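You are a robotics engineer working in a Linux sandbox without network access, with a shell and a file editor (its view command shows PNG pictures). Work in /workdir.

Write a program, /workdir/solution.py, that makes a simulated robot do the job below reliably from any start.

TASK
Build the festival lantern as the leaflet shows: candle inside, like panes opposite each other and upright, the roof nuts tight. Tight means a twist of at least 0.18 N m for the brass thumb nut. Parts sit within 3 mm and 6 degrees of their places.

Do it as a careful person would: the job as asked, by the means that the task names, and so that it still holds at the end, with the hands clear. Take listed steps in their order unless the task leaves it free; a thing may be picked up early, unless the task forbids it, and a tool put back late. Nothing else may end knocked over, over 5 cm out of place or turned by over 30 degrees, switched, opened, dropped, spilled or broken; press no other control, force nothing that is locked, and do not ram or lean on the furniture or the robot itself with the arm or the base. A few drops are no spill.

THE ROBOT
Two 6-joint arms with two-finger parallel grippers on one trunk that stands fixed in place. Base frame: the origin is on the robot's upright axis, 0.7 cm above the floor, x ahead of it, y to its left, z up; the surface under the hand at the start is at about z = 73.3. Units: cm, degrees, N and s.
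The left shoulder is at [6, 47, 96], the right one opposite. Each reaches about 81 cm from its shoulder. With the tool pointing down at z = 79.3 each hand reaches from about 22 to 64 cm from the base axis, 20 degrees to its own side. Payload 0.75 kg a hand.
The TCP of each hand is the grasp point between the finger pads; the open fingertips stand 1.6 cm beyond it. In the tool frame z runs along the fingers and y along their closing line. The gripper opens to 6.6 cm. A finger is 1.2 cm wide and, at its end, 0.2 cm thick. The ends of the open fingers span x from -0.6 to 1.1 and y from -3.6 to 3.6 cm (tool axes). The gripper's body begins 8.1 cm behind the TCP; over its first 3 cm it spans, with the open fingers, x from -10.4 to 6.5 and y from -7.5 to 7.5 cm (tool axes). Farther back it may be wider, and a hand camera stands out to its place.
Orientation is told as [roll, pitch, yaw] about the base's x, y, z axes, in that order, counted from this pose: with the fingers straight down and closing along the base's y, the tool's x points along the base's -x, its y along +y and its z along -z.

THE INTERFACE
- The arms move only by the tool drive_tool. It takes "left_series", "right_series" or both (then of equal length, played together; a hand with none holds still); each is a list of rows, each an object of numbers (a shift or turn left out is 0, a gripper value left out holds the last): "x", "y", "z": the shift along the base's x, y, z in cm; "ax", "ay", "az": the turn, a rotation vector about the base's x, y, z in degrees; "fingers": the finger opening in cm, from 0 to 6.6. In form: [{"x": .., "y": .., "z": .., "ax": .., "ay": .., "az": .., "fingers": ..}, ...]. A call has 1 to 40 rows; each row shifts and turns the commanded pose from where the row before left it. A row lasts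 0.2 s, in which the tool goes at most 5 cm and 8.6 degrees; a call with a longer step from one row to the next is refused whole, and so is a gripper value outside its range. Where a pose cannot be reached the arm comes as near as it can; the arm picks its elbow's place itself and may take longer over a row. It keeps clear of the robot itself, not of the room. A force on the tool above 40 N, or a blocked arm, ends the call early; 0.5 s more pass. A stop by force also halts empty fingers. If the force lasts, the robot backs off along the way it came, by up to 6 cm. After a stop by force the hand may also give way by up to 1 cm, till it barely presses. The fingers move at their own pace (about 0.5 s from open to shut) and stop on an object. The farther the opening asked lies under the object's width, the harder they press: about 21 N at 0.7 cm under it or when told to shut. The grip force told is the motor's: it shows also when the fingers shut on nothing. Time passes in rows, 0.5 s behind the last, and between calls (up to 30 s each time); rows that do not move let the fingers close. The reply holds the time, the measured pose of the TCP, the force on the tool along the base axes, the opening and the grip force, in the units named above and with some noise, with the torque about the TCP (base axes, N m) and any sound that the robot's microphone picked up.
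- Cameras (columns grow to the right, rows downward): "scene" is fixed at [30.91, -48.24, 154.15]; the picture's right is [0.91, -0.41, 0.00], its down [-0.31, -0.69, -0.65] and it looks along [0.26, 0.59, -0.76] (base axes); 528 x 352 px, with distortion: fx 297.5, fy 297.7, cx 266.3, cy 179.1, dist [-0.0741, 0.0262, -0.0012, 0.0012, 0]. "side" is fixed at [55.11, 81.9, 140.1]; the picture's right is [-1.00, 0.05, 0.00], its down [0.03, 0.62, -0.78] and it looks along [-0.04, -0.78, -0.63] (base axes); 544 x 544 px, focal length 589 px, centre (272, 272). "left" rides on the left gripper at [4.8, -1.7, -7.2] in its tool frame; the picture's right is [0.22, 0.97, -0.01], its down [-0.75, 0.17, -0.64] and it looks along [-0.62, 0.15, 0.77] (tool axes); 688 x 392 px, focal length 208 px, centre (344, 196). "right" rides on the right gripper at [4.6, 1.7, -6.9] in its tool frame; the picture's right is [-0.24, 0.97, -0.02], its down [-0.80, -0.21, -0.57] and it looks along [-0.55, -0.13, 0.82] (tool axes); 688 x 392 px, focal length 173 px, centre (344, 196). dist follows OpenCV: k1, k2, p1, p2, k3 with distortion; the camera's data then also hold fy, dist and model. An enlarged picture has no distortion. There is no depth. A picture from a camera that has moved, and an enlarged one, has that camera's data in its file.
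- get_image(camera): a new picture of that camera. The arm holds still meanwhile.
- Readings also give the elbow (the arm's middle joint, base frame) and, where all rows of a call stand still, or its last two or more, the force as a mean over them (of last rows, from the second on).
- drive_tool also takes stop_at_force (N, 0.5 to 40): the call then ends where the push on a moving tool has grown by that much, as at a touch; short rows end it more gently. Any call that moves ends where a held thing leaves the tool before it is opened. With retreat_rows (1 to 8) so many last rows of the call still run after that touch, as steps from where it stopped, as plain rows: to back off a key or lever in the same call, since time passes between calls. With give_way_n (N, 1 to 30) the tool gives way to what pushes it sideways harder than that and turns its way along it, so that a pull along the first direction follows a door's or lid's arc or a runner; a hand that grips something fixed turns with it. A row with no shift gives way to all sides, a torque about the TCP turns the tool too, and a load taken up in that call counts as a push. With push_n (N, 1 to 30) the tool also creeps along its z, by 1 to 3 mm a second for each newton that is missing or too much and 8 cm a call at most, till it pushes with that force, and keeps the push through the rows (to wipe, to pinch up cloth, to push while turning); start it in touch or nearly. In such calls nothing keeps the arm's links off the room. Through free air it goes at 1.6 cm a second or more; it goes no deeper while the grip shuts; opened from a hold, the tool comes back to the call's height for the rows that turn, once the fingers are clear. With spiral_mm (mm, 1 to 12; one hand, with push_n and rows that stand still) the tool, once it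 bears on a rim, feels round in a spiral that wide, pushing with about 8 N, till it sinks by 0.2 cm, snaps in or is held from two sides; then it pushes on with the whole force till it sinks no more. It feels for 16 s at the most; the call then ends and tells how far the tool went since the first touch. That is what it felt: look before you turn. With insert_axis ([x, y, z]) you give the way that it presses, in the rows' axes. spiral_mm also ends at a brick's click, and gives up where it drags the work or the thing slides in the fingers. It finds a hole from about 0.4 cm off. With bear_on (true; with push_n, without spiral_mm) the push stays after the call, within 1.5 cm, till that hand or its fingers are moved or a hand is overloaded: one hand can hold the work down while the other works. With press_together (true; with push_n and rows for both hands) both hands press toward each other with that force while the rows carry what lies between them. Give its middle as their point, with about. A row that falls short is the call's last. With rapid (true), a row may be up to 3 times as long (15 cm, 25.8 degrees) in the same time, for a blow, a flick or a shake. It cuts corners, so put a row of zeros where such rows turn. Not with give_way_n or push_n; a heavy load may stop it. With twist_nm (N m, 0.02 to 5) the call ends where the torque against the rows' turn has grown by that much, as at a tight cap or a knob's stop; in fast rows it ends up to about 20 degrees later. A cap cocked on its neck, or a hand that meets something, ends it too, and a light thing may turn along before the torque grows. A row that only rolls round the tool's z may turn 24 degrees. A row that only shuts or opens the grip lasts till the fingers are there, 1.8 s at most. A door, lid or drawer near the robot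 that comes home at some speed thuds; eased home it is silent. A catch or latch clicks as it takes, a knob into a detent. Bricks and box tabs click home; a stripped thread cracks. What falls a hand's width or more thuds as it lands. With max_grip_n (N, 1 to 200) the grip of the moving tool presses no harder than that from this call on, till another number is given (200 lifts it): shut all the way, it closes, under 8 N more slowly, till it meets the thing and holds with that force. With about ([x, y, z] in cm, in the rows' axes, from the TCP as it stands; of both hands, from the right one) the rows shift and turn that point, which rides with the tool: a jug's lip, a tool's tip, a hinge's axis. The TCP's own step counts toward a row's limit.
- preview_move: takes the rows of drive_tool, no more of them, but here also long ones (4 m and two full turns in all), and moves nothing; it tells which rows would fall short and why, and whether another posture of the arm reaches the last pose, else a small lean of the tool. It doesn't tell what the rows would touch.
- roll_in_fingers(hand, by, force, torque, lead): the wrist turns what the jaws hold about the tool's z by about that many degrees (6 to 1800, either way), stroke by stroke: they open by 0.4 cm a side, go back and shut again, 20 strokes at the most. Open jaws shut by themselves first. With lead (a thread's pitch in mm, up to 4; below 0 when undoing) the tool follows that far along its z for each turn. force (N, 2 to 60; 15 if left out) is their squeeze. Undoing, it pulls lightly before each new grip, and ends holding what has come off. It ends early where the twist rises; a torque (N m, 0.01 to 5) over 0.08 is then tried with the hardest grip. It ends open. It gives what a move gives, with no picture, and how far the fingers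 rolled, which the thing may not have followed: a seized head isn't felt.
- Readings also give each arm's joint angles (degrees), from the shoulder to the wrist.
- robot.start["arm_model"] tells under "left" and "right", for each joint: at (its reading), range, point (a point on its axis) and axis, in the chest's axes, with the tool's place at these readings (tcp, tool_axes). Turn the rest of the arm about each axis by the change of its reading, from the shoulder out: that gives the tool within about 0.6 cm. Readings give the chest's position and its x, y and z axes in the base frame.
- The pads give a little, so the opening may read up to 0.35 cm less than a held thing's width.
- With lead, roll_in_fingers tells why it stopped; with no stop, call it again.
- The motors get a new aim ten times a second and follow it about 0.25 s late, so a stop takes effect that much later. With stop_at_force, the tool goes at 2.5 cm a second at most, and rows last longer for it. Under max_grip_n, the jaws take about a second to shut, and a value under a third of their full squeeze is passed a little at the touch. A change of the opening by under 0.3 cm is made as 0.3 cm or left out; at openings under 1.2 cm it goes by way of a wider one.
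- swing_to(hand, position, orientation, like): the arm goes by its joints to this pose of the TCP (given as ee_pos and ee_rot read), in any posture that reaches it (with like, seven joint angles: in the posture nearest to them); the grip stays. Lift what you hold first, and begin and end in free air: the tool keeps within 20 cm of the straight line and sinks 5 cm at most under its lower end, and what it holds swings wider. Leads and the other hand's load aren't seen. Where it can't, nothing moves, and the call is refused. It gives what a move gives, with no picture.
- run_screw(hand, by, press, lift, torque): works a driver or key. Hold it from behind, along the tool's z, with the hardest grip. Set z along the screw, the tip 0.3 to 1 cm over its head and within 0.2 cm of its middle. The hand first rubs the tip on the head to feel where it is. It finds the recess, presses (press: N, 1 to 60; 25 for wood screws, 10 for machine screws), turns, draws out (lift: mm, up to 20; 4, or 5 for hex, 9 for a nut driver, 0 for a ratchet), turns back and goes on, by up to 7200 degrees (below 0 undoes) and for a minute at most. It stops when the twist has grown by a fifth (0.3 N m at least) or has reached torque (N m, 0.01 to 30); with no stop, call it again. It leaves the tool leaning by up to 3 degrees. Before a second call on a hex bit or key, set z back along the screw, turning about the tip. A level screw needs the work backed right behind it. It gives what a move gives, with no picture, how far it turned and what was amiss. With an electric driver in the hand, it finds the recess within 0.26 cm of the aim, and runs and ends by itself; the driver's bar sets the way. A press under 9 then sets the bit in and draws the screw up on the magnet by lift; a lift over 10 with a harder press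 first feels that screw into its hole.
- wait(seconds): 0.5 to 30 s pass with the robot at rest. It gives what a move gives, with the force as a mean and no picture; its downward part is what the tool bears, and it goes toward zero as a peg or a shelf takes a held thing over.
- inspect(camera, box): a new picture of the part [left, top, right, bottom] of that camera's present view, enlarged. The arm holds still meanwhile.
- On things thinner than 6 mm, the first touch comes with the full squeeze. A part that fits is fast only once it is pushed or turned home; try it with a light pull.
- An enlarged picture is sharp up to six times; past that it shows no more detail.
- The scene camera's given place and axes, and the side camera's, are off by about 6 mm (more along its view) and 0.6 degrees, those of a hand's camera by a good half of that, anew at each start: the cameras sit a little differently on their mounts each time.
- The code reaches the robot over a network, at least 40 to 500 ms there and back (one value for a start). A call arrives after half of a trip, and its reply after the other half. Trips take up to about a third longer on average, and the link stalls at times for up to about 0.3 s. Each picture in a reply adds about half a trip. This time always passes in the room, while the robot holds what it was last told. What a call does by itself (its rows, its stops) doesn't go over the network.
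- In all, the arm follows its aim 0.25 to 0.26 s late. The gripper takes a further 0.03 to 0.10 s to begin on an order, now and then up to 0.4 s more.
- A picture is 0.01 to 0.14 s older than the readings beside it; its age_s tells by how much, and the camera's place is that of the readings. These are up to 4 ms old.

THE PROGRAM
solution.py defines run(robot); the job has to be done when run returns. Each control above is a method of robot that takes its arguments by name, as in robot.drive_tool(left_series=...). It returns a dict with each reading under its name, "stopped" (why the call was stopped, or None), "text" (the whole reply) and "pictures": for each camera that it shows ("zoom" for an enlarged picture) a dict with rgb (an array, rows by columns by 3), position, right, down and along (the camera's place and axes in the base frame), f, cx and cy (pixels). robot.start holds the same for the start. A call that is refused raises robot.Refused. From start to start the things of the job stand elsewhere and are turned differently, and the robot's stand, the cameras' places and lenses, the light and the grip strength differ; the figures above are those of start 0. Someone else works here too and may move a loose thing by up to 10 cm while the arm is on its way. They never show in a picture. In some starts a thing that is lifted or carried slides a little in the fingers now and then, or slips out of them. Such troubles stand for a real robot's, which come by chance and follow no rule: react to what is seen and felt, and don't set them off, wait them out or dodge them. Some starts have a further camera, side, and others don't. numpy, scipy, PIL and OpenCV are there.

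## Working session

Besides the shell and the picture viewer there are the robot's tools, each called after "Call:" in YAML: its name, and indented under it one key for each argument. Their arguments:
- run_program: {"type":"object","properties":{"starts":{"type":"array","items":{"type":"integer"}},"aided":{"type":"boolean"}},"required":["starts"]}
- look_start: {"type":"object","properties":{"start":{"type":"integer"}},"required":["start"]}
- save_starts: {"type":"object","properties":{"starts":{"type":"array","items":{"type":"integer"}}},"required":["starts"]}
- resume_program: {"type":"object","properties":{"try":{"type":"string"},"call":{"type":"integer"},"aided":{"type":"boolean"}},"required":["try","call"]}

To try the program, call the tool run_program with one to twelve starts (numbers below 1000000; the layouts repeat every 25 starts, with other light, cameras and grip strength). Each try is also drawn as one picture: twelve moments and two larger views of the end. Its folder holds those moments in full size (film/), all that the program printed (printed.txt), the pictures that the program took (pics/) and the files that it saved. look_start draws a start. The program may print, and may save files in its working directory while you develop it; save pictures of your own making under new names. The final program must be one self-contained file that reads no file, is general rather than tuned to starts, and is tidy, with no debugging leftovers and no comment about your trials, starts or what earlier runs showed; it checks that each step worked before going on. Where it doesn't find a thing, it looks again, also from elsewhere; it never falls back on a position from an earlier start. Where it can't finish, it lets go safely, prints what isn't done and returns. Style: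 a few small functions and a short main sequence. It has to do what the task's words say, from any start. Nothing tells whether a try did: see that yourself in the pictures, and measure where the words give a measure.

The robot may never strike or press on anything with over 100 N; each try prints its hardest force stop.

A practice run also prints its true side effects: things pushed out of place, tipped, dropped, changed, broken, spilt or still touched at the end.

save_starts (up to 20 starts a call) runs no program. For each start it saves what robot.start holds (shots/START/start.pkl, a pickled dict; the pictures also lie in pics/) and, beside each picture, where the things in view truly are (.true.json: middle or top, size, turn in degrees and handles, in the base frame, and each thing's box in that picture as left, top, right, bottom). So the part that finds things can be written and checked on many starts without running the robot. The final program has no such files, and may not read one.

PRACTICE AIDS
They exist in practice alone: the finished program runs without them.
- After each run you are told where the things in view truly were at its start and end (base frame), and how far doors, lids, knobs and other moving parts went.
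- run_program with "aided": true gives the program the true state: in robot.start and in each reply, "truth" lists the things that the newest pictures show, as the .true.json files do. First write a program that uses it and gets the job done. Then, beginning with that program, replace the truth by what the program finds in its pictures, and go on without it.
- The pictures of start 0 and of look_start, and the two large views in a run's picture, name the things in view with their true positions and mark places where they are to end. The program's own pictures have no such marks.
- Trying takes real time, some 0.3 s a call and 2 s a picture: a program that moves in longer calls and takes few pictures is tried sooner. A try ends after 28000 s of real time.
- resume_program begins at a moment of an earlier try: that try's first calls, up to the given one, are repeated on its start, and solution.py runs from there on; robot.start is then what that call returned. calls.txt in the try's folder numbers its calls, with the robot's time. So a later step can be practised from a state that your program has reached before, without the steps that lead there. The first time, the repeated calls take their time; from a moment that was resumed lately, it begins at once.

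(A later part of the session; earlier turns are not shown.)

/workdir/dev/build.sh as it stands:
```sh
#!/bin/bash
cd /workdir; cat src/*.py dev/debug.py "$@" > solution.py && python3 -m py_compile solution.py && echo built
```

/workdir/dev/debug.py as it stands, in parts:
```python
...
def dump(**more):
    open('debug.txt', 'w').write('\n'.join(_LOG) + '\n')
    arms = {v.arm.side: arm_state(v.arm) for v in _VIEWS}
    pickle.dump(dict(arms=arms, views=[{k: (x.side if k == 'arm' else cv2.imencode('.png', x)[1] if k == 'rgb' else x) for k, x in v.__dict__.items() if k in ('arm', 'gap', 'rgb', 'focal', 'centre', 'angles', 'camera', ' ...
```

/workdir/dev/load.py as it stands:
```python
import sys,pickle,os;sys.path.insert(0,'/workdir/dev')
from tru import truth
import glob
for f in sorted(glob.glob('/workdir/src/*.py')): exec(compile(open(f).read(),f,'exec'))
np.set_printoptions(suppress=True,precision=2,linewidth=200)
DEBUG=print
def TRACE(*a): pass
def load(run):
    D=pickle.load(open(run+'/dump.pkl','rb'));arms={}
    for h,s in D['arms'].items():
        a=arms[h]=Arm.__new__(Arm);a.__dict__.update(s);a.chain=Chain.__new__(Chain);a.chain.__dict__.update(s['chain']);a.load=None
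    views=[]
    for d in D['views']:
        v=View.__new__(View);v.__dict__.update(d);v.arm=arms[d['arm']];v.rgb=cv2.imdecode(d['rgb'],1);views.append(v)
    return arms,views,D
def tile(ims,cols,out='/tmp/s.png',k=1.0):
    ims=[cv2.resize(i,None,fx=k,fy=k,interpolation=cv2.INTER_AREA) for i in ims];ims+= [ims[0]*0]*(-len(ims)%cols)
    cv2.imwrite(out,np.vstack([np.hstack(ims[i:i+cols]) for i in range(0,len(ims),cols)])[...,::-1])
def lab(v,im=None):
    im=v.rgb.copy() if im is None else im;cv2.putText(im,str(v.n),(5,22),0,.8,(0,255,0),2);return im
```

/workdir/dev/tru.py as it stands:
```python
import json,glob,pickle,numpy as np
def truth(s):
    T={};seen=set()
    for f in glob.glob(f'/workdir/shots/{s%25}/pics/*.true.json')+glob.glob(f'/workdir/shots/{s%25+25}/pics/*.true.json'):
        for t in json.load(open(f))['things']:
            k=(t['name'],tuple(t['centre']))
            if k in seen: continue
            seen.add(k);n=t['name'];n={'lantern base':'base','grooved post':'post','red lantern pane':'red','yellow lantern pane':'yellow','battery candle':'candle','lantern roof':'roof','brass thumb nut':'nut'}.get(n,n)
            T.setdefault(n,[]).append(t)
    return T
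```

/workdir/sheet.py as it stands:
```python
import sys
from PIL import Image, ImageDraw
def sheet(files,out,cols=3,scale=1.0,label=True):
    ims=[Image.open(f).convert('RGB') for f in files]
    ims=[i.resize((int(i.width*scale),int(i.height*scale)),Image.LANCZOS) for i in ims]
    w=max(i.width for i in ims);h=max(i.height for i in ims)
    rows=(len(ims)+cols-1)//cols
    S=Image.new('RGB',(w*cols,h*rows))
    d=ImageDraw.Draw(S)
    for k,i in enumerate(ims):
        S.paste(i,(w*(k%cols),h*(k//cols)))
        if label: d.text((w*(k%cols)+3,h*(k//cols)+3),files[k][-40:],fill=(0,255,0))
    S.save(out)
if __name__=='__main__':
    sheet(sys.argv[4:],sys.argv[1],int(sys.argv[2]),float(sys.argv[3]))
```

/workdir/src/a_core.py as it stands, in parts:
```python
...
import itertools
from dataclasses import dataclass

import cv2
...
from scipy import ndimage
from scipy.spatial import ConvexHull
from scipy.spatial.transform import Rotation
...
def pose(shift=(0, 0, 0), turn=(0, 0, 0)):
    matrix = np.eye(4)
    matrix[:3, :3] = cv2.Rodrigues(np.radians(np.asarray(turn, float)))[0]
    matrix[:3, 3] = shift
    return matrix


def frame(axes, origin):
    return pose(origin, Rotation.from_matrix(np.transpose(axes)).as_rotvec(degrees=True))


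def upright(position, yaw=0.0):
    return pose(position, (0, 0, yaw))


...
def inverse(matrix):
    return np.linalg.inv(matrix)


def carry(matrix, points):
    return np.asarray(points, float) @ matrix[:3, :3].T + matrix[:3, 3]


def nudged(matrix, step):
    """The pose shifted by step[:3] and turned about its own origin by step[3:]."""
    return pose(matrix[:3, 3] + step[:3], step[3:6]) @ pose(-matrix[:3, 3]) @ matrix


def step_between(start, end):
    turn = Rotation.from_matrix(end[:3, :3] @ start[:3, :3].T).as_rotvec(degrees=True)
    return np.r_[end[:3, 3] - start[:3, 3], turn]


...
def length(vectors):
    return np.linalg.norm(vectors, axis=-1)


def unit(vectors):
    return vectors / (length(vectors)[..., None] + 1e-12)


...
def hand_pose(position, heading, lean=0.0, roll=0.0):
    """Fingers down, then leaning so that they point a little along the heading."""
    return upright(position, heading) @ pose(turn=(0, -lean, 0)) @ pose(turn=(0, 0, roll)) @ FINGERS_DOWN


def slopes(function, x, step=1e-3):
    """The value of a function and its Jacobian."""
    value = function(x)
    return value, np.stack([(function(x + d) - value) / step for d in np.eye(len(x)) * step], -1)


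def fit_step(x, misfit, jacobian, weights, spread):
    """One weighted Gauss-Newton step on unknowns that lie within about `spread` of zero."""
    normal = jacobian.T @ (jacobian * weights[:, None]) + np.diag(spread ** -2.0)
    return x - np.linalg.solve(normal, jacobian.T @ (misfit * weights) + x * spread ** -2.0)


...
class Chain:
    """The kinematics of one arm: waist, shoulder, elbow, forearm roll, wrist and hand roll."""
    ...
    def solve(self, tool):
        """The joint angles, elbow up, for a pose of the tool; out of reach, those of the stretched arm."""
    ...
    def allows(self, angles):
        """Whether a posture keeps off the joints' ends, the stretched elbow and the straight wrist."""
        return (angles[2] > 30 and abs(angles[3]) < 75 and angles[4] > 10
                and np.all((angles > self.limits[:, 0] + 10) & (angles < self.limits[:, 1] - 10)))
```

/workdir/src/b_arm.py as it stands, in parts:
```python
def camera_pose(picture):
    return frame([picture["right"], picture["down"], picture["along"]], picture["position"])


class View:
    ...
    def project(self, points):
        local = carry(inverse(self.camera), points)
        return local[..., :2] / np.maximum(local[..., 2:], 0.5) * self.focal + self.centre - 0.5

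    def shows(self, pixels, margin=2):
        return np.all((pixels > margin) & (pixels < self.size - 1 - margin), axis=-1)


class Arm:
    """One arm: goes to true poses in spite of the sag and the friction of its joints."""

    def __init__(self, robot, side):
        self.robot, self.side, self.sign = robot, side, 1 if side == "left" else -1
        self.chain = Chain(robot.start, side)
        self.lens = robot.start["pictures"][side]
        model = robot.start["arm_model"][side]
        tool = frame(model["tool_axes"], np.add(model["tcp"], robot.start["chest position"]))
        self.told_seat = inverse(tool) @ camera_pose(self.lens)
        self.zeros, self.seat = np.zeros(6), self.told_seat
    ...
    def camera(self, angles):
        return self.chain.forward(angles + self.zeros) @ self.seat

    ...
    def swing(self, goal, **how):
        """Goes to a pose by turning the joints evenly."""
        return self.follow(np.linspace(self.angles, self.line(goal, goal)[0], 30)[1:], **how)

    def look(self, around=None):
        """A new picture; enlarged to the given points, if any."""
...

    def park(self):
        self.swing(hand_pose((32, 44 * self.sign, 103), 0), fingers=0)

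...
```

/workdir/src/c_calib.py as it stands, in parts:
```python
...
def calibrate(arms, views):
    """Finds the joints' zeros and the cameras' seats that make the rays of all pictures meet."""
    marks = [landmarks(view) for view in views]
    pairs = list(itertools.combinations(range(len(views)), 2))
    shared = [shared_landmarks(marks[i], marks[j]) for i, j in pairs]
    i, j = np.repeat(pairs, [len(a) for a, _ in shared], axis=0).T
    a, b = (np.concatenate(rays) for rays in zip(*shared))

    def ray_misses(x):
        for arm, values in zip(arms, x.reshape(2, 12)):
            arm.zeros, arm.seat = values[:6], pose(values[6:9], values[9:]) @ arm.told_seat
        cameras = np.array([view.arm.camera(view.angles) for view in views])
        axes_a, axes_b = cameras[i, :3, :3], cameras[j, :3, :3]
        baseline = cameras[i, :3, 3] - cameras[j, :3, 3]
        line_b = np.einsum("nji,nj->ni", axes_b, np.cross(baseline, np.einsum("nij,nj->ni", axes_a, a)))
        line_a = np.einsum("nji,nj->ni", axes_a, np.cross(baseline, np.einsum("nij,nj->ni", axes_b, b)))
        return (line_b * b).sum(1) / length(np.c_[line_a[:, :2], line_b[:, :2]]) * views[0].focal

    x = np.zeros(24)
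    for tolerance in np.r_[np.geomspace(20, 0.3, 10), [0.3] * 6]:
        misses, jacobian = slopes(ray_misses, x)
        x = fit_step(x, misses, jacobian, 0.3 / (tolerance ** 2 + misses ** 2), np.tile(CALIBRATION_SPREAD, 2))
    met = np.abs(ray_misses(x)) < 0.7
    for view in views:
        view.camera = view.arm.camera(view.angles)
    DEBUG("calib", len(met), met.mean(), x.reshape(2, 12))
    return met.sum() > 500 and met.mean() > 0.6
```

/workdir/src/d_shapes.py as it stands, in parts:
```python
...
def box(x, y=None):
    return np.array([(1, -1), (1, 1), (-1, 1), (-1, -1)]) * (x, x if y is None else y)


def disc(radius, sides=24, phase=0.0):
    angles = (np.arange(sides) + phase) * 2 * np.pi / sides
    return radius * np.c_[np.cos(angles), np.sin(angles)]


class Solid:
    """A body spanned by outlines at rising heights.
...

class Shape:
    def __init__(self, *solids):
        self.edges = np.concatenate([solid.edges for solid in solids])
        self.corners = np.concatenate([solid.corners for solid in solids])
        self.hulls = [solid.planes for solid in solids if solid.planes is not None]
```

```bash
cd /workdir && ls runs/015_start22/pics | grep png | tr '\n' ' '; python3 - <<'E'
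import glob,cv2
exec(open('dev/load.py').read())
F=sorted(glob.glob('runs/015_start22/pics/*.png'));F=[f for f in F if '/000' not in f]
tile([cv2.convertScaleAbs(cv2.resize(cv2.imread(F[i])[...,::-1],(688,392)),alpha=1.8) for i in [0,3,6,9,12,15,18,21,1,4,7,10,13,19,22,25,27,28]],4,k=.6)
E
```

```text
000_left.png 000_right.png 000_scene.png 000_side.png 009_zoom.png 010_zoom.png 011_left.png 015_zoom.png 016_zoom.png 017_left.png 021_zoom.png 022_zoom.png 023_left.png 027_zoom.png 028_zoom.png 029_left.png 033_zoom.png 034_zoom.png 035_left.png 038_zoom.png 039_zoom.png 041_left.png 044_zoom.png 045_zoom.png 046_left.png 050_zoom.png 051_zoom.png 052_left.png 056_zoom.png 057_zoom.png 058_left.png 068_left.png 071_left.png 076_scene.png 077_side.png 
```

View /tmp/s.png

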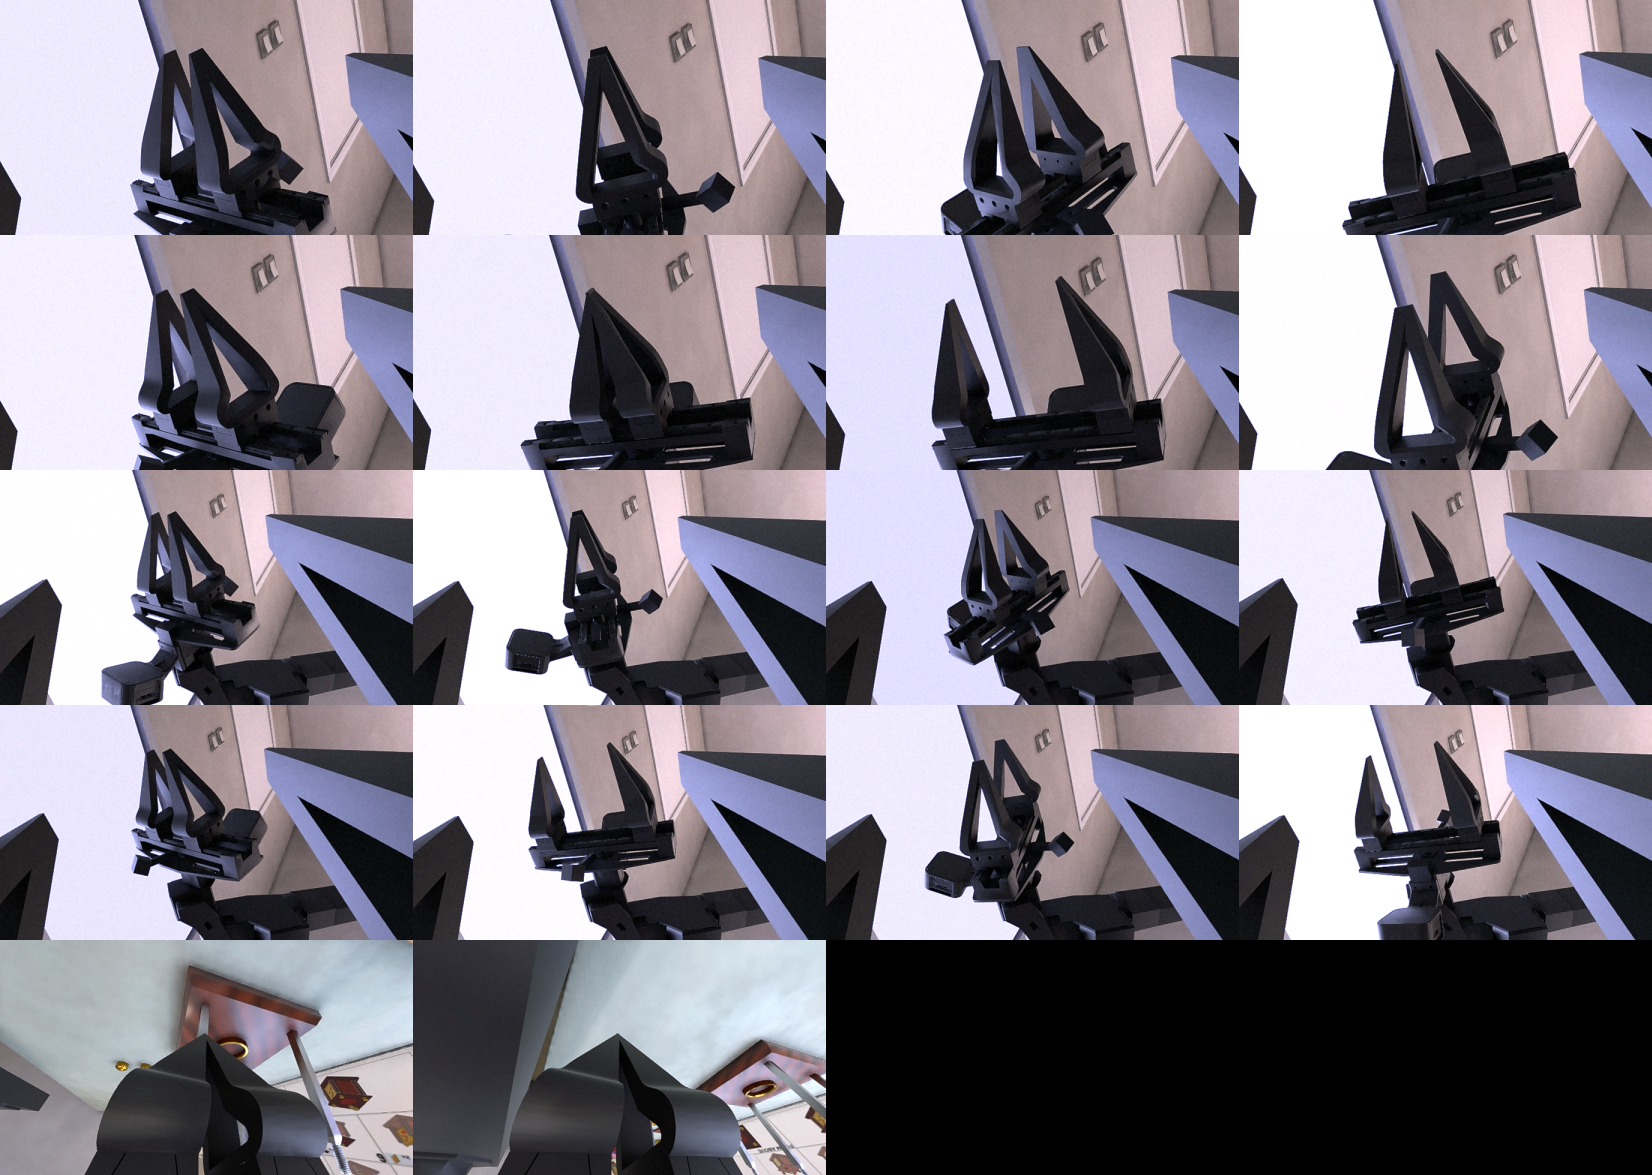

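```bash
cd /workdir && python3 sheet.py /tmp/s.png 3 0.8 shots/0/pics/000_left.png shots/0/pics/000_right.png shots/22/pics/000_left.png shots/22/pics/000_right.png shots/7/pics/000_left.png shots/13/pics/000_right.png; python3 - <<'E'
exec(open('dev/load.py').read())
for n in range(0,32,2):
  S=pickle.load(open(f'shots/{n}/start.pkl','rb'));o=[]
  for h in ('left','right'):
    m=S['arm_model'][h];T=frame(m['tool_axes'],np.add(m['tcp'],S['chest position']));p=S['pictures'][h];s=inverse(T)@camera_pose(p);o+=[s[:3,3],s[:3,2],round(p['f']),p['rgb'].shape[:2]]
  print(n,*o)
E
```

```text
0 [ 4.82 -1.76 -7.17] [-0.62  0.15  0.77] 208 (392, 688) [ 4.65  1.61 -6.83] [-0.56 -0.13  0.82] 173 (392, 688)
2 [ 5.2  -0.98 -6.9 ] [-0.58  0.19  0.79] 197 (392, 688) [ 4.96  1.22 -7.25] [-0.58 -0.15  0.8 ] 175 (392, 688)
4 [ 5.33 -1.82 -7.12] [-0.57  0.11  0.81] 202 (392, 688) [ 5.04  1.57 -7.1 ] [-0.54 -0.14  0.83] 184 (392, 688)
6 [ 5.06 -1.52 -7.14] [-0.57  0.08  0.82] 181 (392, 688) [ 5.76  1.22 -7.26] [-0.57 -0.17  0.81] 173 (392, 688)
8 [ 4.55 -1.75 -6.83] [-0.56  0.17  0.81] 203 (392, 688) [ 5.33  1.02 -7.16] [-0.59 -0.13  0.8 ] 176 (392, 688)
10 [ 5.05 -0.98 -6.89] [-0.55  0.19  0.81] 213 (392, 688) [ 4.91  1.33 -7.  ] [-0.62 -0.1   0.77] 208 (392, 688)
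12 [ 4.89 -1.23 -7.15] [-0.59  0.09  0.81] 197 (392, 688) [ 5.16  0.9  -7.08] [-0.62 -0.11  0.78] 201 (392, 688)
14 [ 4.84 -1.82 -6.93] [-0.58  0.09  0.81] 192 (392, 688) [ 5.45  0.79 -6.88] [-0.54 -0.14  0.83] 208 (392, 688)
16 [ 4.93 -1.62 -7.19] [-0.51  0.18  0.84] 206 (392, 688) [ 5.46  1.45 -6.82] [-0.54 -0.16  0.83] 210 (392, 688)
18 [ 5.57 -1.51 -7.03] [-0.56  0.17  0.81] 209 (392, 688) [ 4.99  1.64 -6.89] [-0.63 -0.1   0.77] 202 (392, 688)
20 [ 5.46 -1.93 -7.33] [-0.56  0.16  0.81] 176 (392, 688) [ 5.44  2.02 -7.21] [-0.61 -0.14  0.78] 198 (392, 688)
22 [ 4.97 -1.84 -7.21] [-0.6   0.2   0.78] 212 (392, 688) [ 4.75  1.01 -6.88] [-0.54 -0.08  0.84] 174 (392, 688)
24 [ 5.12 -0.82 -7.12] [-0.54  0.11  0.83] 215 (392, 688) [ 5.24  0.92 -6.98] [-0.62 -0.14  0.77] 170 (392, 688)
26 [ 4.77 -1.31 -7.2 ] [-0.53  0.11  0.84] 186 (392, 688) [ 4.76  1.69 -6.85] [-0.62 -0.2   0.76] 182 (392, 688)
28 [ 5.12 -1.87 -7.03] [-0.61  0.13  0.78] 192 (392, 688) [ 5.4   0.88 -6.96] [-0.52 -0.19  0.83] 178 (392, 688)
30 [ 5.31 -1.99 -7.2 ] [-0.54  0.11  0.84] 190 (392, 688) [ 4.98  0.74 -6.95] [-0.61 -0.13  0.78] 191 (392, 688)
```

View /tmp/s.png

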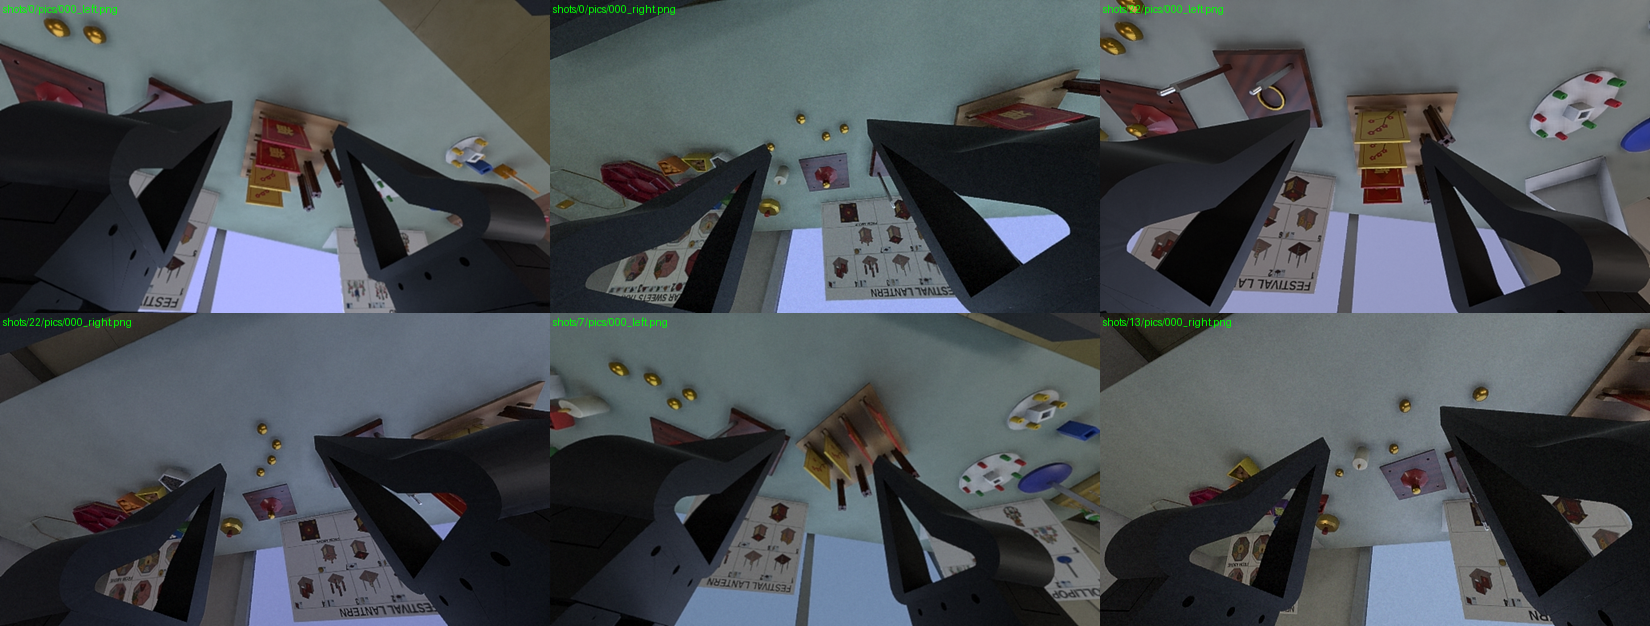

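```bash
cd /workdir && python3 - <<'E'
s=open('src/a_core.py').read()
s=s.replace("from dataclasses import dataclass\n","from dataclasses import dataclass, replace\nfrom functools import cached_property\n").replace("import ConvexHull","import ConvexHull, KDTree")
open('src/a_core.py','w').write(s)
s=open('src/b_arm.py').read()
s=s.replace('''

class Arm:''','''
    @cached_property
    def edges(self):
        """The picture's edge points, to be looked up by place and direction, and how marked each is."""
        smooth = cv2.GaussianBlur(np.sqrt(self.rgb + np.float32(8)), (0, 0), 0.7 + self.focal / 1500)
        dx, dy = cv2.Scharr(smooth, -1, 1, 0) / 32, cv2.Scharr(smooth, -1, 0, 1) / 32
        dx, dy = (2 * d - d.mean(2, keepdims=True) for d in (dx, dy))
        tensor = ((dx + 1j * dy) ** 2).sum(2)
        strength = np.sqrt(np.abs(tensor))
        floor = max(0.03, 3 * np.median(strength))
        row, column = np.nonzero(strength > floor)
        angle = np.angle(tensor[row, column]) / 2
        pixels, normals = np.c_[column, row], np.c_[np.cos(angle), np.sin(angle)]
        before, peak, after = (ndimage.map_coordinates(strength, (pixels + k * normals).T[::-1], order=1)
                               for k in (-1, 0, 1))
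        keep = (peak > before) & (peak > after)
        shift = (after - before)[keep] / (4 * peak - 2 * before - 2 * after)[keep]
        points = pixels[keep] + shift[:, None] * normals[keep]
        return KDTree(self.keyed(points, normals[keep])), np.minimum(1, np.sqrt(peak[keep] / (4 * floor)))

    def keyed(self, pixels, normals):
        x, y = normals[..., :1], normals[..., 1:]
        return np.concatenate([pixels, (x * x - y * y) * self.focal / 80, 2 * x * y * self.focal / 80], -1)


class Arm:''',1)
open('src/b_arm.py','w').write(s)
s=open('src/d_shapes.py').read()
s=s[:s.index('class Shape')]+'''class Shape:
    def __init__(self, *solids):
        self.edges = np.concatenate([solid.edges for solid in solids])
        self.corners = np.concatenate([solid.corners for solid in solids])
        self.hulls = [solid.planes for solid in solids if solid.planes is not None]
        self.height, self.radius = self.corners[:, 2].max(), length(self.corners[:, :2]).max()

    def hides(self, placed, eye, points, margin=-0.03):
        """Which points this shape, so placed, hides from the eye."""
        eye, points = carry(inverse(placed), eye), carry(inverse(placed), points)
        hidden = np.zeros(len(points), bool)
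        for planes in self.hulls:
            rates = planes[:, :3] @ (points - eye).T + 1e-9
            crossings = (margin - planes @ np.r_[eye, 1])[:, None] / rates
            hidden |= np.where(rates < 0, crossings, 0).max(0) < np.where(rates > 0, crossings, 1).min(0)
        return hidden
'''
open('src/d_shapes.py','w').write(s)
E
cat > dev/shapes0.py <<'E'
def grooved(h,g,d):
    side=np.array([(h,-h),(h,-g),(h-d,-g),(h-d,g),(h,g)])
    return np.concatenate([side@pose(turn=(0,0,90*k))[:2,:2].T for k in range(4)])
def m_base(w=7.8,t=1.8,ch=0.01,o=5.6,r=0.42,z1=12.6,z2=13.3,rs=0.3,top=15.2,ro=2.35,ri=2.05,rh=0.9):
    return Shape(Solid((box(w),0),(box(w),t)),Solid((disc(ro,16),t),(disc(ro,16),t+rh)),Solid((disc(ri,16),t),(disc(ri,16),t+rh),hollow=True),
      *[Solid((box(r),t),(box(r),z1),(box(rs),z2),at=c) for c in box(o)],*[Solid((disc(rs,12),z2),(disc(rs,12),top-0.08),(disc(rs-.08,12),top),at=c,spacing=.15) for c in box(o)])
def m_post(h=1.1,g=0.275,d=0.45,b=0.45,H=11.5):
    return Shape(Solid((grooved(h,g,d),0),(grooved(h,g,d),H)),Solid((box(b),0),(box(b),H),hollow=True))
def m_pane(w=4.725,t=0.2,H=11.4): return Shape(Solid((box(w,t),0),(box(w,t),H)))
def m_roof(w=7.8,t=0.8,o=5.6,r=0.4,ro=3.8,ph=0.0,rk=1.0,z1=4.0,H=6.0):
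    return Shape(Solid((box(w),0),(box(w),t)),*[Solid((disc(r,16),0),(disc(r,16),t),at=c,hollow=True) for c in box(o)],Solid((disc(ro,8,ph),t),(disc(ro,8,ph),t+.15)),Solid((disc(rk),z1),(disc(rk),H)))
def m_candle(r=1.9,H=5.7,rf=.45,zf=6.2,top=7.3): return Shape(Solid((disc(r,32),0),(disc(r,32),H)),Solid((disc(.3,12),H),(disc(rf,12),zf),(disc(.08,12),top),spacing=.2))
def m_nut(r=1.23,H=1.3,top=1.85): return Shape(Solid((disc(r,32),0),(disc(r,32),H),(disc(r*.5,32),top-.1),(disc(.1,32),top)))
E
cat > src/e_fit.py <<'E'


# ---------------------------------------------------------------- fitting shapes to pictures

@dataclass(eq=False)
class Part:
    """A thing of the job; its pose is that of the middle of its foot."""

    name: str
    shape: Shape
    pose: np.ndarray
    scale: float = 1.0

    @property
    def placed(self):
        return self.pose * [self.scale, self.scale, self.scale, 1]

    def changed(self, step):
        """Shifted, turned and grown by the seven numbers of the step."""
        return replace(self, pose=nudged(self.pose, step), scale=self.scale + step[6])


FINGER = Shape(Solid((box(2.3, 1.2) + (0.3, 1.9), -5.2), (box(1.1, 0.8) + (0.3, 0.9), -1.5),
                     (box(0.5, 0.08) + (0.34, 0.08), 1.6)))


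def behind_fingers(view, points):
    fingers = (view.tool @ np.diag([1, side, 1, 1]) @ pose((0, view.gap / 2, 0)) for side in (1, -1))
    return np.any([FINGER.hides(finger, view.camera[:3, 3], points, 0.15) for finger in fingers], axis=0)


class Outline:
    """The edges of a part that one view can show, and how they lie to the edges of its picture."""

    def __init__(self, part, view, others, most):
        eye = view.camera[:3, 3]
        point, _, first, second = part.shape.edges.transpose(1, 0, 2)
        sight = unit(carry(inverse(part.placed), eye) - point)
        facing = np.sort([(first * sight).sum(1), (second * sight).sum(1)], axis=0)
        edges = part.shape.edges[(facing[1] > 0) & ((facing[0] < 0) | ((first * second).sum(1) < 0.6))]
        world = carry(part.placed, edges[:, 0])
        seen = view.shows(view.project(world)) & ~behind_fingers(view, world)
        for other in [part, *others]:
            seen[seen] = ~other.shape.hides(other.placed, eye, world[seen])
        self.view, self.edges = view, np.random.default_rng(0).permutation(edges[seen])[:most]
        self.pixel = length(carry(part.placed, self.edges[:, 0]) - eye) / view.focal

    def pixels(self, part):
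        return self.view.project(carry(part.placed, self.edges[:, 0]))

    def match(self, part, tolerance):
        """For each edge: its normal in the picture, the nearest like edge point, and how well that fits."""
        pixels = self.pixels(part)
        ahead = self.view.project(carry(part.placed, self.edges[:, 0] + 0.01 * self.edges[:, 1]))
        normals = unit(ahead - pixels)[:, ::-1] * (1, -1)
        tree, marked = self.view.edges
        apart, nearest = tree.query(self.view.keyed(pixels, normals), eps=0.3)
        found = tree.data[nearest, :2]
        across = ((found - pixels) * normals).sum(1)
        width = np.maximum(tolerance / self.pixel, 0.7)
        loose = apart / (2 * width + self.view.focal / 250)
        return normals, found, marked[nearest] / (1 + (across / width) ** 2 + loose ** 4)


def agreement(part, outlines, tolerance):
    return np.concatenate([outline.match(part, tolerance)[2] for outline in outlines]).mean()


def polished(part, outlines, step, spread, tolerances):
    """The step that lays the part's edges on those of the pictures."""
    for tolerance in tolerances:
        normals, found, weights = map(np.concatenate, zip(*(o.match(part.changed(step), tolerance) for o in outlines)))
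        width = np.maximum(tolerance / np.concatenate([outline.pixel for outline in outlines]), 0.7)

        def misses(x):
            moved = part.changed(x)
            return ((np.concatenate([outline.pixels(moved) for outline in outlines]) - found) * normals).sum(1)

        step = fit_step(step, *slopes(misses, step), (0.3 * weights / width) ** 2, spread)
    return step


def fit(part, views, spread, others=(), tries=60):
    """The part as the views show it, within about `spread` of its present pose, and the share of its edges seen."""
    spread = np.maximum(spread, 1e-4)
    others = [other for other in others if other is not part]
    rough = [Outline(part, view, others, 120) for view in views]
    if sum(len(outline.edges) for outline in rough) < 15:
        return part, 0.0
    steps = np.random.default_rng(0).uniform(-1, 1, (tries, 7)) * spread * np.minimum(np.arange(tries) / 10, 1)[:, None]
    steps = sorted(steps, key=lambda step: -agreement(part.changed(step), rough, 0.25))[:1 + tries // 15]
    steps = [polished(part, rough, step, spread, (0.3, 0.2, 0.12, 0.07, 0.05)) for step in steps]
    step = max(steps, key=lambda step: agreement(part.changed(step), rough, 0.05))
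    fine = [Outline(part.changed(step), view, others, 600) for view in views]
    part = part.changed(polished(part, fine, step, spread, (0.1, 0.06, 0.04, 0.03, 0.03)))
    return part, agreement(part, fine, 0.06)
E
cat >> dev/load.py <<'E'
def draw(v,parts,k=1,edges=False,gain=1.0):
    im=cv2.resize(cv2.convertScaleAbs(v.rgb,alpha=gain),None,fx=k,fy=k,interpolation=cv2.INTER_CUBIC)
    if edges:
        for (x,y),m in zip(v.edges[0].data[:,:2],v.edges[1]): im[min(int((y+.5)*k),im.shape[0]-1),min(int((x+.5)*k),im.shape[1]-1)]=(0,255*m,255)
    for p in parts:
        o=Outline(p,v,[q for q in parts if q is not p],3000)
        if len(o.edges):
          for (x,y),w in zip(o.pixels(p),o.match(p,.06)[2]): cv2.circle(im,(int(((x+.5)*k-.5)*16),int(((y+.5)*k-.5)*16)),16,(0,255,0) if w>.4 else (255,0,255),-1,cv2.LINE_AA,4)
    return lab(v,im)
E
cat > /tmp/e.py <<'E'
exec(open('dev/load.py').read());exec(open('dev/shapes0.py').read())
import time
arms,V,D=load('runs/013_start22');T=truth(22)
def tp(t): return upright(np.array(t['centre'])-[0,0,t['size'][2]/2],t['yaw'])
ims=[]
for n,i,m,vs in (('base',0,m_base,V[37:41]),('roof',0,m_roof,V[0:6]),('candle',0,m_candle,V[6:8])):
    p=Part(n,m(),tp(T[n][i]));t=time.time();q,a=fit(p,vs,[.8,.8,.5,.5,.5,4,0]);print(n,step_between(p.pose,q.pose),a,time.time()-t)
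    ims+=[draw(v,[q],edges=True) for v in vs[:2]]
tile(ims,2)
E
python3 /tmp/e.py
```

```text
base [ 0.52 -0.83 -0.19  0.04  0.15 -2.58] 0.29645227135325697 0.25821375846862793
roof [-0.34  0.55 -0.28 -0.21  0.24 -2.  ] 0.18254162871517665 0.3233671188354492
candle [ 0.17 -0.67 -0.11  0.03  0.   -0.09] 0.12712127580508578 0.10236144065856934
```

View /tmp/s.png

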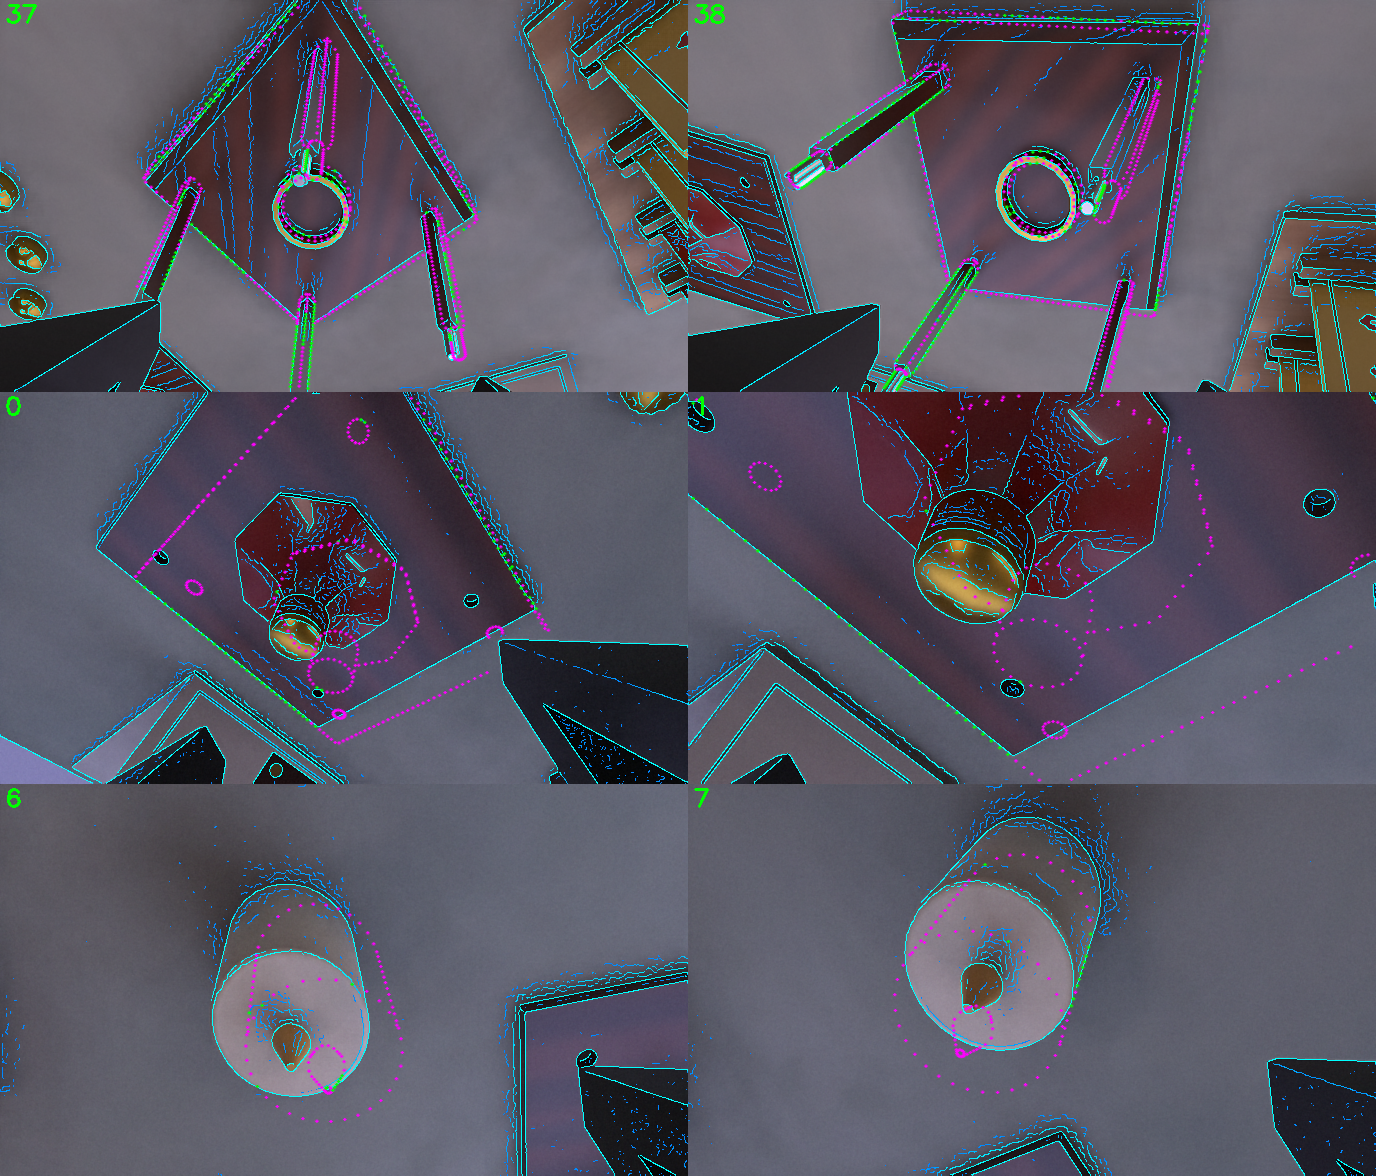

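```bash
cd /workdir && cat > /tmp/e.py <<'E'
exec(open('dev/load.py').read())
arms,V,D=load('runs/010_start22');S=pickle.load(open('shots/22/start.pkl','rb'))
for h,a in arms.items(): a.chain=Chain(S,h)
V=V[:24]
for v in V:
    if v.arm.side=='left': v.angles=v.angles*[-1,1,1,-1,1,-1]
src=open('src/c_calib.py').read().replace('    DEBUG("calib"','    G.update(locals())\n    DEBUG("calib"');G={};exec(src)
calibrate([arms['left'],arms['right']],V)
i,j,met=G['i'],G['j'],G['met'];m=G['ray_misses'](G['x'])
for a in range(24):
    print('%2d'%a,' '.join('%d:%d/%d(%.1f)'%(b,met[k].sum(),k.sum(),np.median(np.abs(m[k]))) for b in range(24) for k in [(i==a)&(j==b)] if k.sum()))
E
python3 /tmp/e.py
```

```text
calib 4452 0.6275831087151842 [[-1.46  0.23 -0.41  0.24 -3.51 -1.44  0.08  0.4   0.48 -0.03 -0.04 -0.  ]
 [-0.06 -0.05  0.52 -3.78  1.38 -1.78 -0.02  0.03 -0.2  -0.23  0.05 -0.  ]]
 0 1:74/77(0.1) 3:129/135(0.1) 4:52/54(0.2) 5:20/28(0.2) 6:33/34(0.2) 7:26/31(0.1) 8:0/8(44.2) 9:0/8(29.1) 10:36/39(0.1) 11:12/15(0.3) 12:22/23(0.1) 13:5/15(4.5) 15:35/42(0.1) 16:4/8(6.5) 17:3/11(39.4) 18:5/11(1.1) 19:7/12(0.4) 20:1/13(7.2) 22:1/9(34.7) 23:0/8(20.3)
 1 2:0/11(14.7) 3:60/62(0.2) 4:0/8(10.0) 5:0/15(147.2) 6:12/16(0.2) 7:11/16(0.3) 9:1/7(28.1) 10:23/27(0.0) 11:7/11(0.3) 12:28/30(0.1) 13:0/11(71.9) 14:0/8(79.7) 15:10/18(0.2) 17:12/15(0.1) 18:1/9(30.1) 19:4/11(1.9) 22:0/10(49.2) 23:5/9(0.4)
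 2 3:0/8(33.5) 4:0/7(54.6) 5:0/9(121.1) 8:0/9(39.0) 9:0/9(102.5) 10:0/17(24.0) 14:0/11(16.3) 18:0/7(67.8) 19:0/9(16.0) 20:1/18(10.1)
 3 4:38/44(0.2) 5:25/35(0.3) 6:39/45(0.2) 7:35/38(0.1) 8:0/9(56.1) 9:1/9(30.0) 10:31/34(0.1) 11:33/38(0.2) 12:46/48(0.1) 13:2/14(14.6) 14:0/9(81.8) 15:68/69(0.1) 16:18/20(0.2) 17:22/25(0.1) 18:8/15(0.7) 19:5/11(3.0) 20:0/9(107.0) 22:0/11(49.9) 23:4/10(1.1)
 4 5:134/136(0.2) 6:12/20(0.4) 7:24/29(0.2) 8:0/10(134.0) 9:1/8(14.2) 10:12/15(0.2) 11:7/17(0.8) 12:0/8(30.1) 13:3/14(1.8) 14:0/12(56.4) 15:4/14(6.4) 16:0/9(46.8) 17:0/7(25.2) 18:1/10(3.5) 19:1/9(49.6) 20:1/9(56.5) 21:0/10(29.2) 22:0/8(166.7) 23:1/11(45.6)
 5 6:0/10(71.6) 7:25/31(0.3) 8:0/10(44.8) 9:2/8(7.5) 10:6/12(22.0) 11:6/12(0.8) 12:0/9(74.8) 13:0/9(55.8) 14:0/10(12.8) 15:3/9(34.4) 16:0/7(32.4) 17:0/9(9.7) 18:0/11(148.3) 19:0/8(108.3) 20:1/8(98.5) 23:0/10(57.0)
 6 7:12/16(0.3) 8:25/27(0.2) 9:17/22(0.2) 10:10/17(0.2) 11:4/9(0.9) 12:7/12(0.4) 13:0/10(82.5) 14:0/12(23.9) 15:5/12(1.3) 16:1/8(48.0) 17:6/12(3.1) 18:1/8(6.8) 19:13/16(0.2) 20:1/11(7.9) 21:0/9(26.8) 22:1/7(5.2)
 7 8:12/17(0.4) 9:2/10(16.6) 10:110/113(0.1) 11:5/12(6.5) 12:6/10(0.5) 13:5/9(0.5) 14:0/9(22.7) 15:10/14(0.3) 16:0/11(34.1) 17:0/8(53.6) 18:3/9(10.0) 19:11/14(0.2) 20:1/11(10.4) 21:1/10(10.8) 22:4/12(2.1)
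 8 9:10/16(0.6) 10:0/10(16.6) 11:0/10(11.5) 13:5/10(0.7) 14:17/23(0.2) 15:8/12(0.2) 17:1/11(7.5) 18:0/12(46.9) 19:19/29(0.4) 20:21/59(0.8) 21:10/19(0.6) 22:10/14(0.5) 23:2/11(16.8)
 9 10:1/21(5.2) 13:1/10(87.0) 14:0/22(50.4) 15:0/14(129.0) 17:0/8(92.4) 18:2/12(29.6) 19:3/11(10.7) 20:23/30(0.4) 21:1/7(44.5) 22:0/9(32.0)
10 11:20/22(0.2) 12:13/16(0.2) 13:2/9(21.9) 15:12/15(0.3) 16:3/8(46.5) 19:3/10(13.9) 20:0/7(50.3)
11 12:22/27(0.2) 13:4/10(32.1) 15:18/20(0.3) 16:12/16(0.3) 17:21/24(0.2) 18:4/12(22.8) 19:1/9(62.5) 20:1/11(74.8) 23:24/26(0.1)
12 13:39/45(0.2) 14:2/8(20.4) 15:111/117(0.1) 16:39/41(0.2) 17:18/22(0.2) 18:71/91(0.1) 19:0/11(75.2) 21:1/9(8.0) 22:13/16(0.4) 23:3/11(44.5)
13 14:38/41(0.2) 15:142/150(0.1) 16:22/25(0.3) 17:0/8(75.7) 18:15/21(0.2) 20:1/8(5.5) 21:3/9(21.9) 22:3/12(2.5) 23:2/9(47.1)
14 15:7/13(0.5) 16:7/16(0.8) 21:0/9(33.8) 23:0/12(21.1)
15 16:6/12(1.1) 17:8/12(0.3) 18:55/66(0.2) 19:9/14(0.3) 22:5/11(13.4) 23:9/13(0.3)
16 17:153/154(0.1) 18:12/18(0.3) 19:1/9(71.5) 21:0/11(28.9) 22:3/10(1.6) 23:8/15(0.7)
17 18:0/13(101.1) 19:7/10(0.4) 21:3/9(13.7) 23:10/22(4.5)
18 19:3/11(1.6) 20:19/22(0.3) 21:13/19(0.3) 22:13/15(0.1) 23:0/19(18.4)
19 20:6/19(7.2) 21:7/10(0.7) 22:36/44(0.4)
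20 21:3/11(33.9) 22:3/9(23.5) 23:1/9(146.8)
21 22:34/37(0.2) 23:1/11(3.6)
22 23:3/13(38.0)
23 
```

```bash
cd /workdir && cat > /tmp/e.py <<'E'
exec(open('dev/load.py').read());exec(open('dev/shapes0.py').read())
import time
arms,V,D=load('runs/010_start22');T=truth(22)
def tp(t): return upright(np.array(t['centre'])-[0,0,t['size'][2]/2],t['yaw'])
M=dict(base=m_base(),roof=m_roof(),candle=m_candle(),nut=m_nut(),post=m_post(),red=m_pane(),yellow=m_pane())
P=[Part(n,M[n],tp(t)) for n in M for t in T[n]]
for p in P:
    t=time.time();q,a=fit(p,V[:24],[1.2,1.2,.5,.5,.5,4,0],tries=100);print(p.name,p.pose[:3,3],step_between(p.pose,q.pose),round(a,2),round(time.time()-t,1))
tile([draw(V[i],P) for i in (2,6,15,39,48,56)],2)
for r in ('010','013','015'):
    print(r,cv2.imread(f'runs/{r}_start22/pics/000_right.png')[:100].mean(),np.abs(cv2.imread(f'runs/{r}_start22/pics/000_right.png')*1.0-cv2.imread(f'runs/010_start22/pics/000_right.png')).mean())
E
python3 /tmp/e.py
```

```text
base [53.3  9.3 74.1] [ 0.47 -1.11  0.07  0.14  0.09 -0.71] 0.41 1.6
roof [ 67.6 -17.1  74.1] [-0.   -1.28 -0.49 -1.01  0.64 -2.03] 0.45 0.6
candle [ 58.   -32.9   74.15] [-0.41 -1.35 -0.39  0.15 -0.09 -0.13] 0.56 0.5
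nut [ 44.9 -10.6  74.2] [ 0.03 -0.95 -0.28  0.01  0.02  0.09] 0.53 0.4
nut [ 52.7 -17.   74.2] [-0.07 -1.16 -0.28  0.   -0.    0.05] 0.52 0.4
nut [ 40.2 -13.2  74.2] [-0.07 -0.85 -0.2   0.   -0.02 -0.01] 0.54 0.4
nut [ 49.3 -12.9  74.2] [ 0.01 -1.04 -0.25  0.   -0.    0.01] 0.53 0.4
post [47.5  41.1  75.15] [ 1.2  -1.14  0.19  0.11 -0.04 -3.46] 0.42 0.5
post [54.   43.2  75.15] [ 1.37 -1.07  0.05  0.13 -0.06 -2.15] 0.44 0.6
post [58.7  47.5  75.15] [ 1.33 -1.17  0.13  0.33  0.19 -2.05] 0.33 0.6
post [64.   46.7  75.15] [ 1.33 -1.22  0.07  0.08 -0.    1.78] 0.33 0.5
red [67.5 36.6 75.1] [ 0.13 -1.03  0.37  0.12  0.18  0.27] 0.3 0.5
red [61.8 34.6 75.1] [ 0.97 -1.14  0.12  0.18  0.17  0.1 ] 0.36 0.6
yellow [56.2 32.7 75.1] [ 1.27 -1.06  0.11 -0.02 -0.13 -1.83] 0.41 0.6
yellow [50.5 30.8 75.1] [ 1.14 -1.    0.1  -0.08  0.3  -1.85] 0.45 0.5
010 90.66188953488373 0.0
013 90.66188953488373 0.0
015 90.66188953488373 0.0
```

```bash
cd /workdir && python3 - <<'E'
s=open('src/b_arm.py').read()
s=s[:s.index('    def park(')]+'''    def stand(self, x, y, z, heading, lean, roll):
        """Opens the hand and takes it to a pose that is given for the left one and mirrored for the right."""
        self.swing(hand_pose((x, y * self.sign, z), heading * self.sign, lean, roll * self.sign), fingers=OPEN)

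    def park(self):
        self.stand(*STATIONS[0])

    def survey(self):
        views = []
        for station in STATIONS:
            self.stand(*station)
            views.append(self.look())
        self.park()
        return views


OPEN = 6.6
STATIONS = [(30, 44, 102, 0, 20, 0), (44, 50, 101, -15, 20, -15), (58, 50, 100, -50, 20, -40),
            (59, 34, 100, -15, 20, 10), (46, 32, 101, 20, 5, 0), (51, 17, 100, 15, 28, 55),
            (36, 20, 99, 10, 22, 0), (49, 7, 100, -35, 32, 15), (38, 1, 99, -30, 30, 35),
            (28, 10, 104, -45, 5, 0), (42, 27, 99, -30, 35, 0), (50, 26, 100, -70, 10, -45)]
'''
open('src/b_arm.py','w').write(s)
E
cat > exp/e5.py <<'E'

def run(robot):
  try:
    arms=L,R=Arm(robot,'left'),Arm(robot,'right')
    R.park()
    for a in arms: a.survey()
  finally: dump()
E
dev/build.sh exp/e5.py; python3 - <<'E'
exec(open('dev/load.py').read())
S=pickle.load(open('shots/22/start.pkl','rb'));c=Chain(S,'left')
for x,y,z,*r in STATIONS: q=c.solve(hand_pose((x,y,z),*r));print(q,c.allows(q))
for n in range(32):
    S=pickle.load(open(f'shots/{n}/start.pkl','rb'));print(n,np.round(S['left_ee_pos']),np.round(S['right_ee_pos']),end=' | ')
E
```

```text
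built
[ -9.95 -35.14 131.25   3.76  64.22 -10.99] True
[  8.62  -6.5  109.43  -9.2   58.95  42.11] True
[  9.8   25.67  67.56 -17.66  77.01 102.32] True
[-13.62  24.4   69.6   -0.52  66.01  -8.49] True
[-22.14  11.09  85.42   3.41  79.8  -42.63] True
[ -42.07   26.08   69.07   24.71   70.52 -117.46] True
[-51.36   2.73 103.06  21.3   64.84 -68.92] True
[-44.67  25.92  70.66   6.49  51.96 -27.24] True
[-60.35  23.84  75.24  17.8   55.75 -72.13] True
[-59.87  10.61  80.33   1.29  84.22 -14.94] True
[-28.71  -7.69 119.55  -1.36  33.16   2.19] True
[-22.52  21.26  72.82  -7.49  79.22  93.45] True
0 [ 39.  24. 102.] [ 34.  -8. 103.] | 1 [ 34.  28. 106.] [ 34. -10. 103.] | 2 [ 30.  74. 102.] [ 28.  -8. 106.] | 3 [ 28.  76. 105.] [ 27.  -9. 107.] | 4 [ 32.  14. 105.] [ 27.  -9. 106.] | 5 [38. 18. 99.] [ 32. -14. 101.] | 6 [ 34.  24. 102.] [35. -6. 96.] | 7 [ 35.  23. 105.] [ 34. -10. 102.] | 8 [ 27.  76. 101.] [ 34. -11.  99.] | 9 [ 32.  14. 104.] [ 28.  -7. 109.] | 10 [ 42.  31. 106.] [ 34.  -8. 100.] | 11 [ 35.   6. 101.] [ 39. -33. 100.] | 12 [32. 73. 98.] [ 34. -11. 102.] | 13 [ 38.  26. 105.] [ 34. -10. 101.] | 14 [ 29.  75. 109.] [ 34. -10. 100.] | 15 [ 28.   7. 107.] [ 42. -35.  99.] | 16 [ 35.  24. 107.] [ 28.  -6. 105.] | 17 [ 33.  71. 102.] [ 36. -21.  99.] | 18 [30. 74. 98.] [ 27. -10. 106.] | 19 [ 29.  75. 106.] [ 34.  -7. 100.] | 20 [ 32.  72. 106.] [ 33. -14. 103.] | 21 [ 44.  33. 104.] [ 34.  -8. 100.] | 22 [ 41.  27. 103.] [ 34.  -9. 101.] | 23 [ 28.  76. 105.] [ 35.  -6. 100.] | 24 [ 34.  70. 103.] [ 32. -15. 103.] | 25 [ 35.  23. 108.] [ 27.  -9. 107.] | 26 [47. 35. 98.] [ 28.  -5. 106.] | 27 [ 36.  20. 103.] [ 34. -11. 101.] | 28 [ 28.  76. 106.] [ 28.  -8. 105.] | 29 [ 33.  72. 104.] [ 33. -11. 105.] | 30 [ 33.  12. 105.] [ 34. -11.  99.] | 31 [ 36.  21. 101.]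 [ 27.  -9. 108.] | 
```

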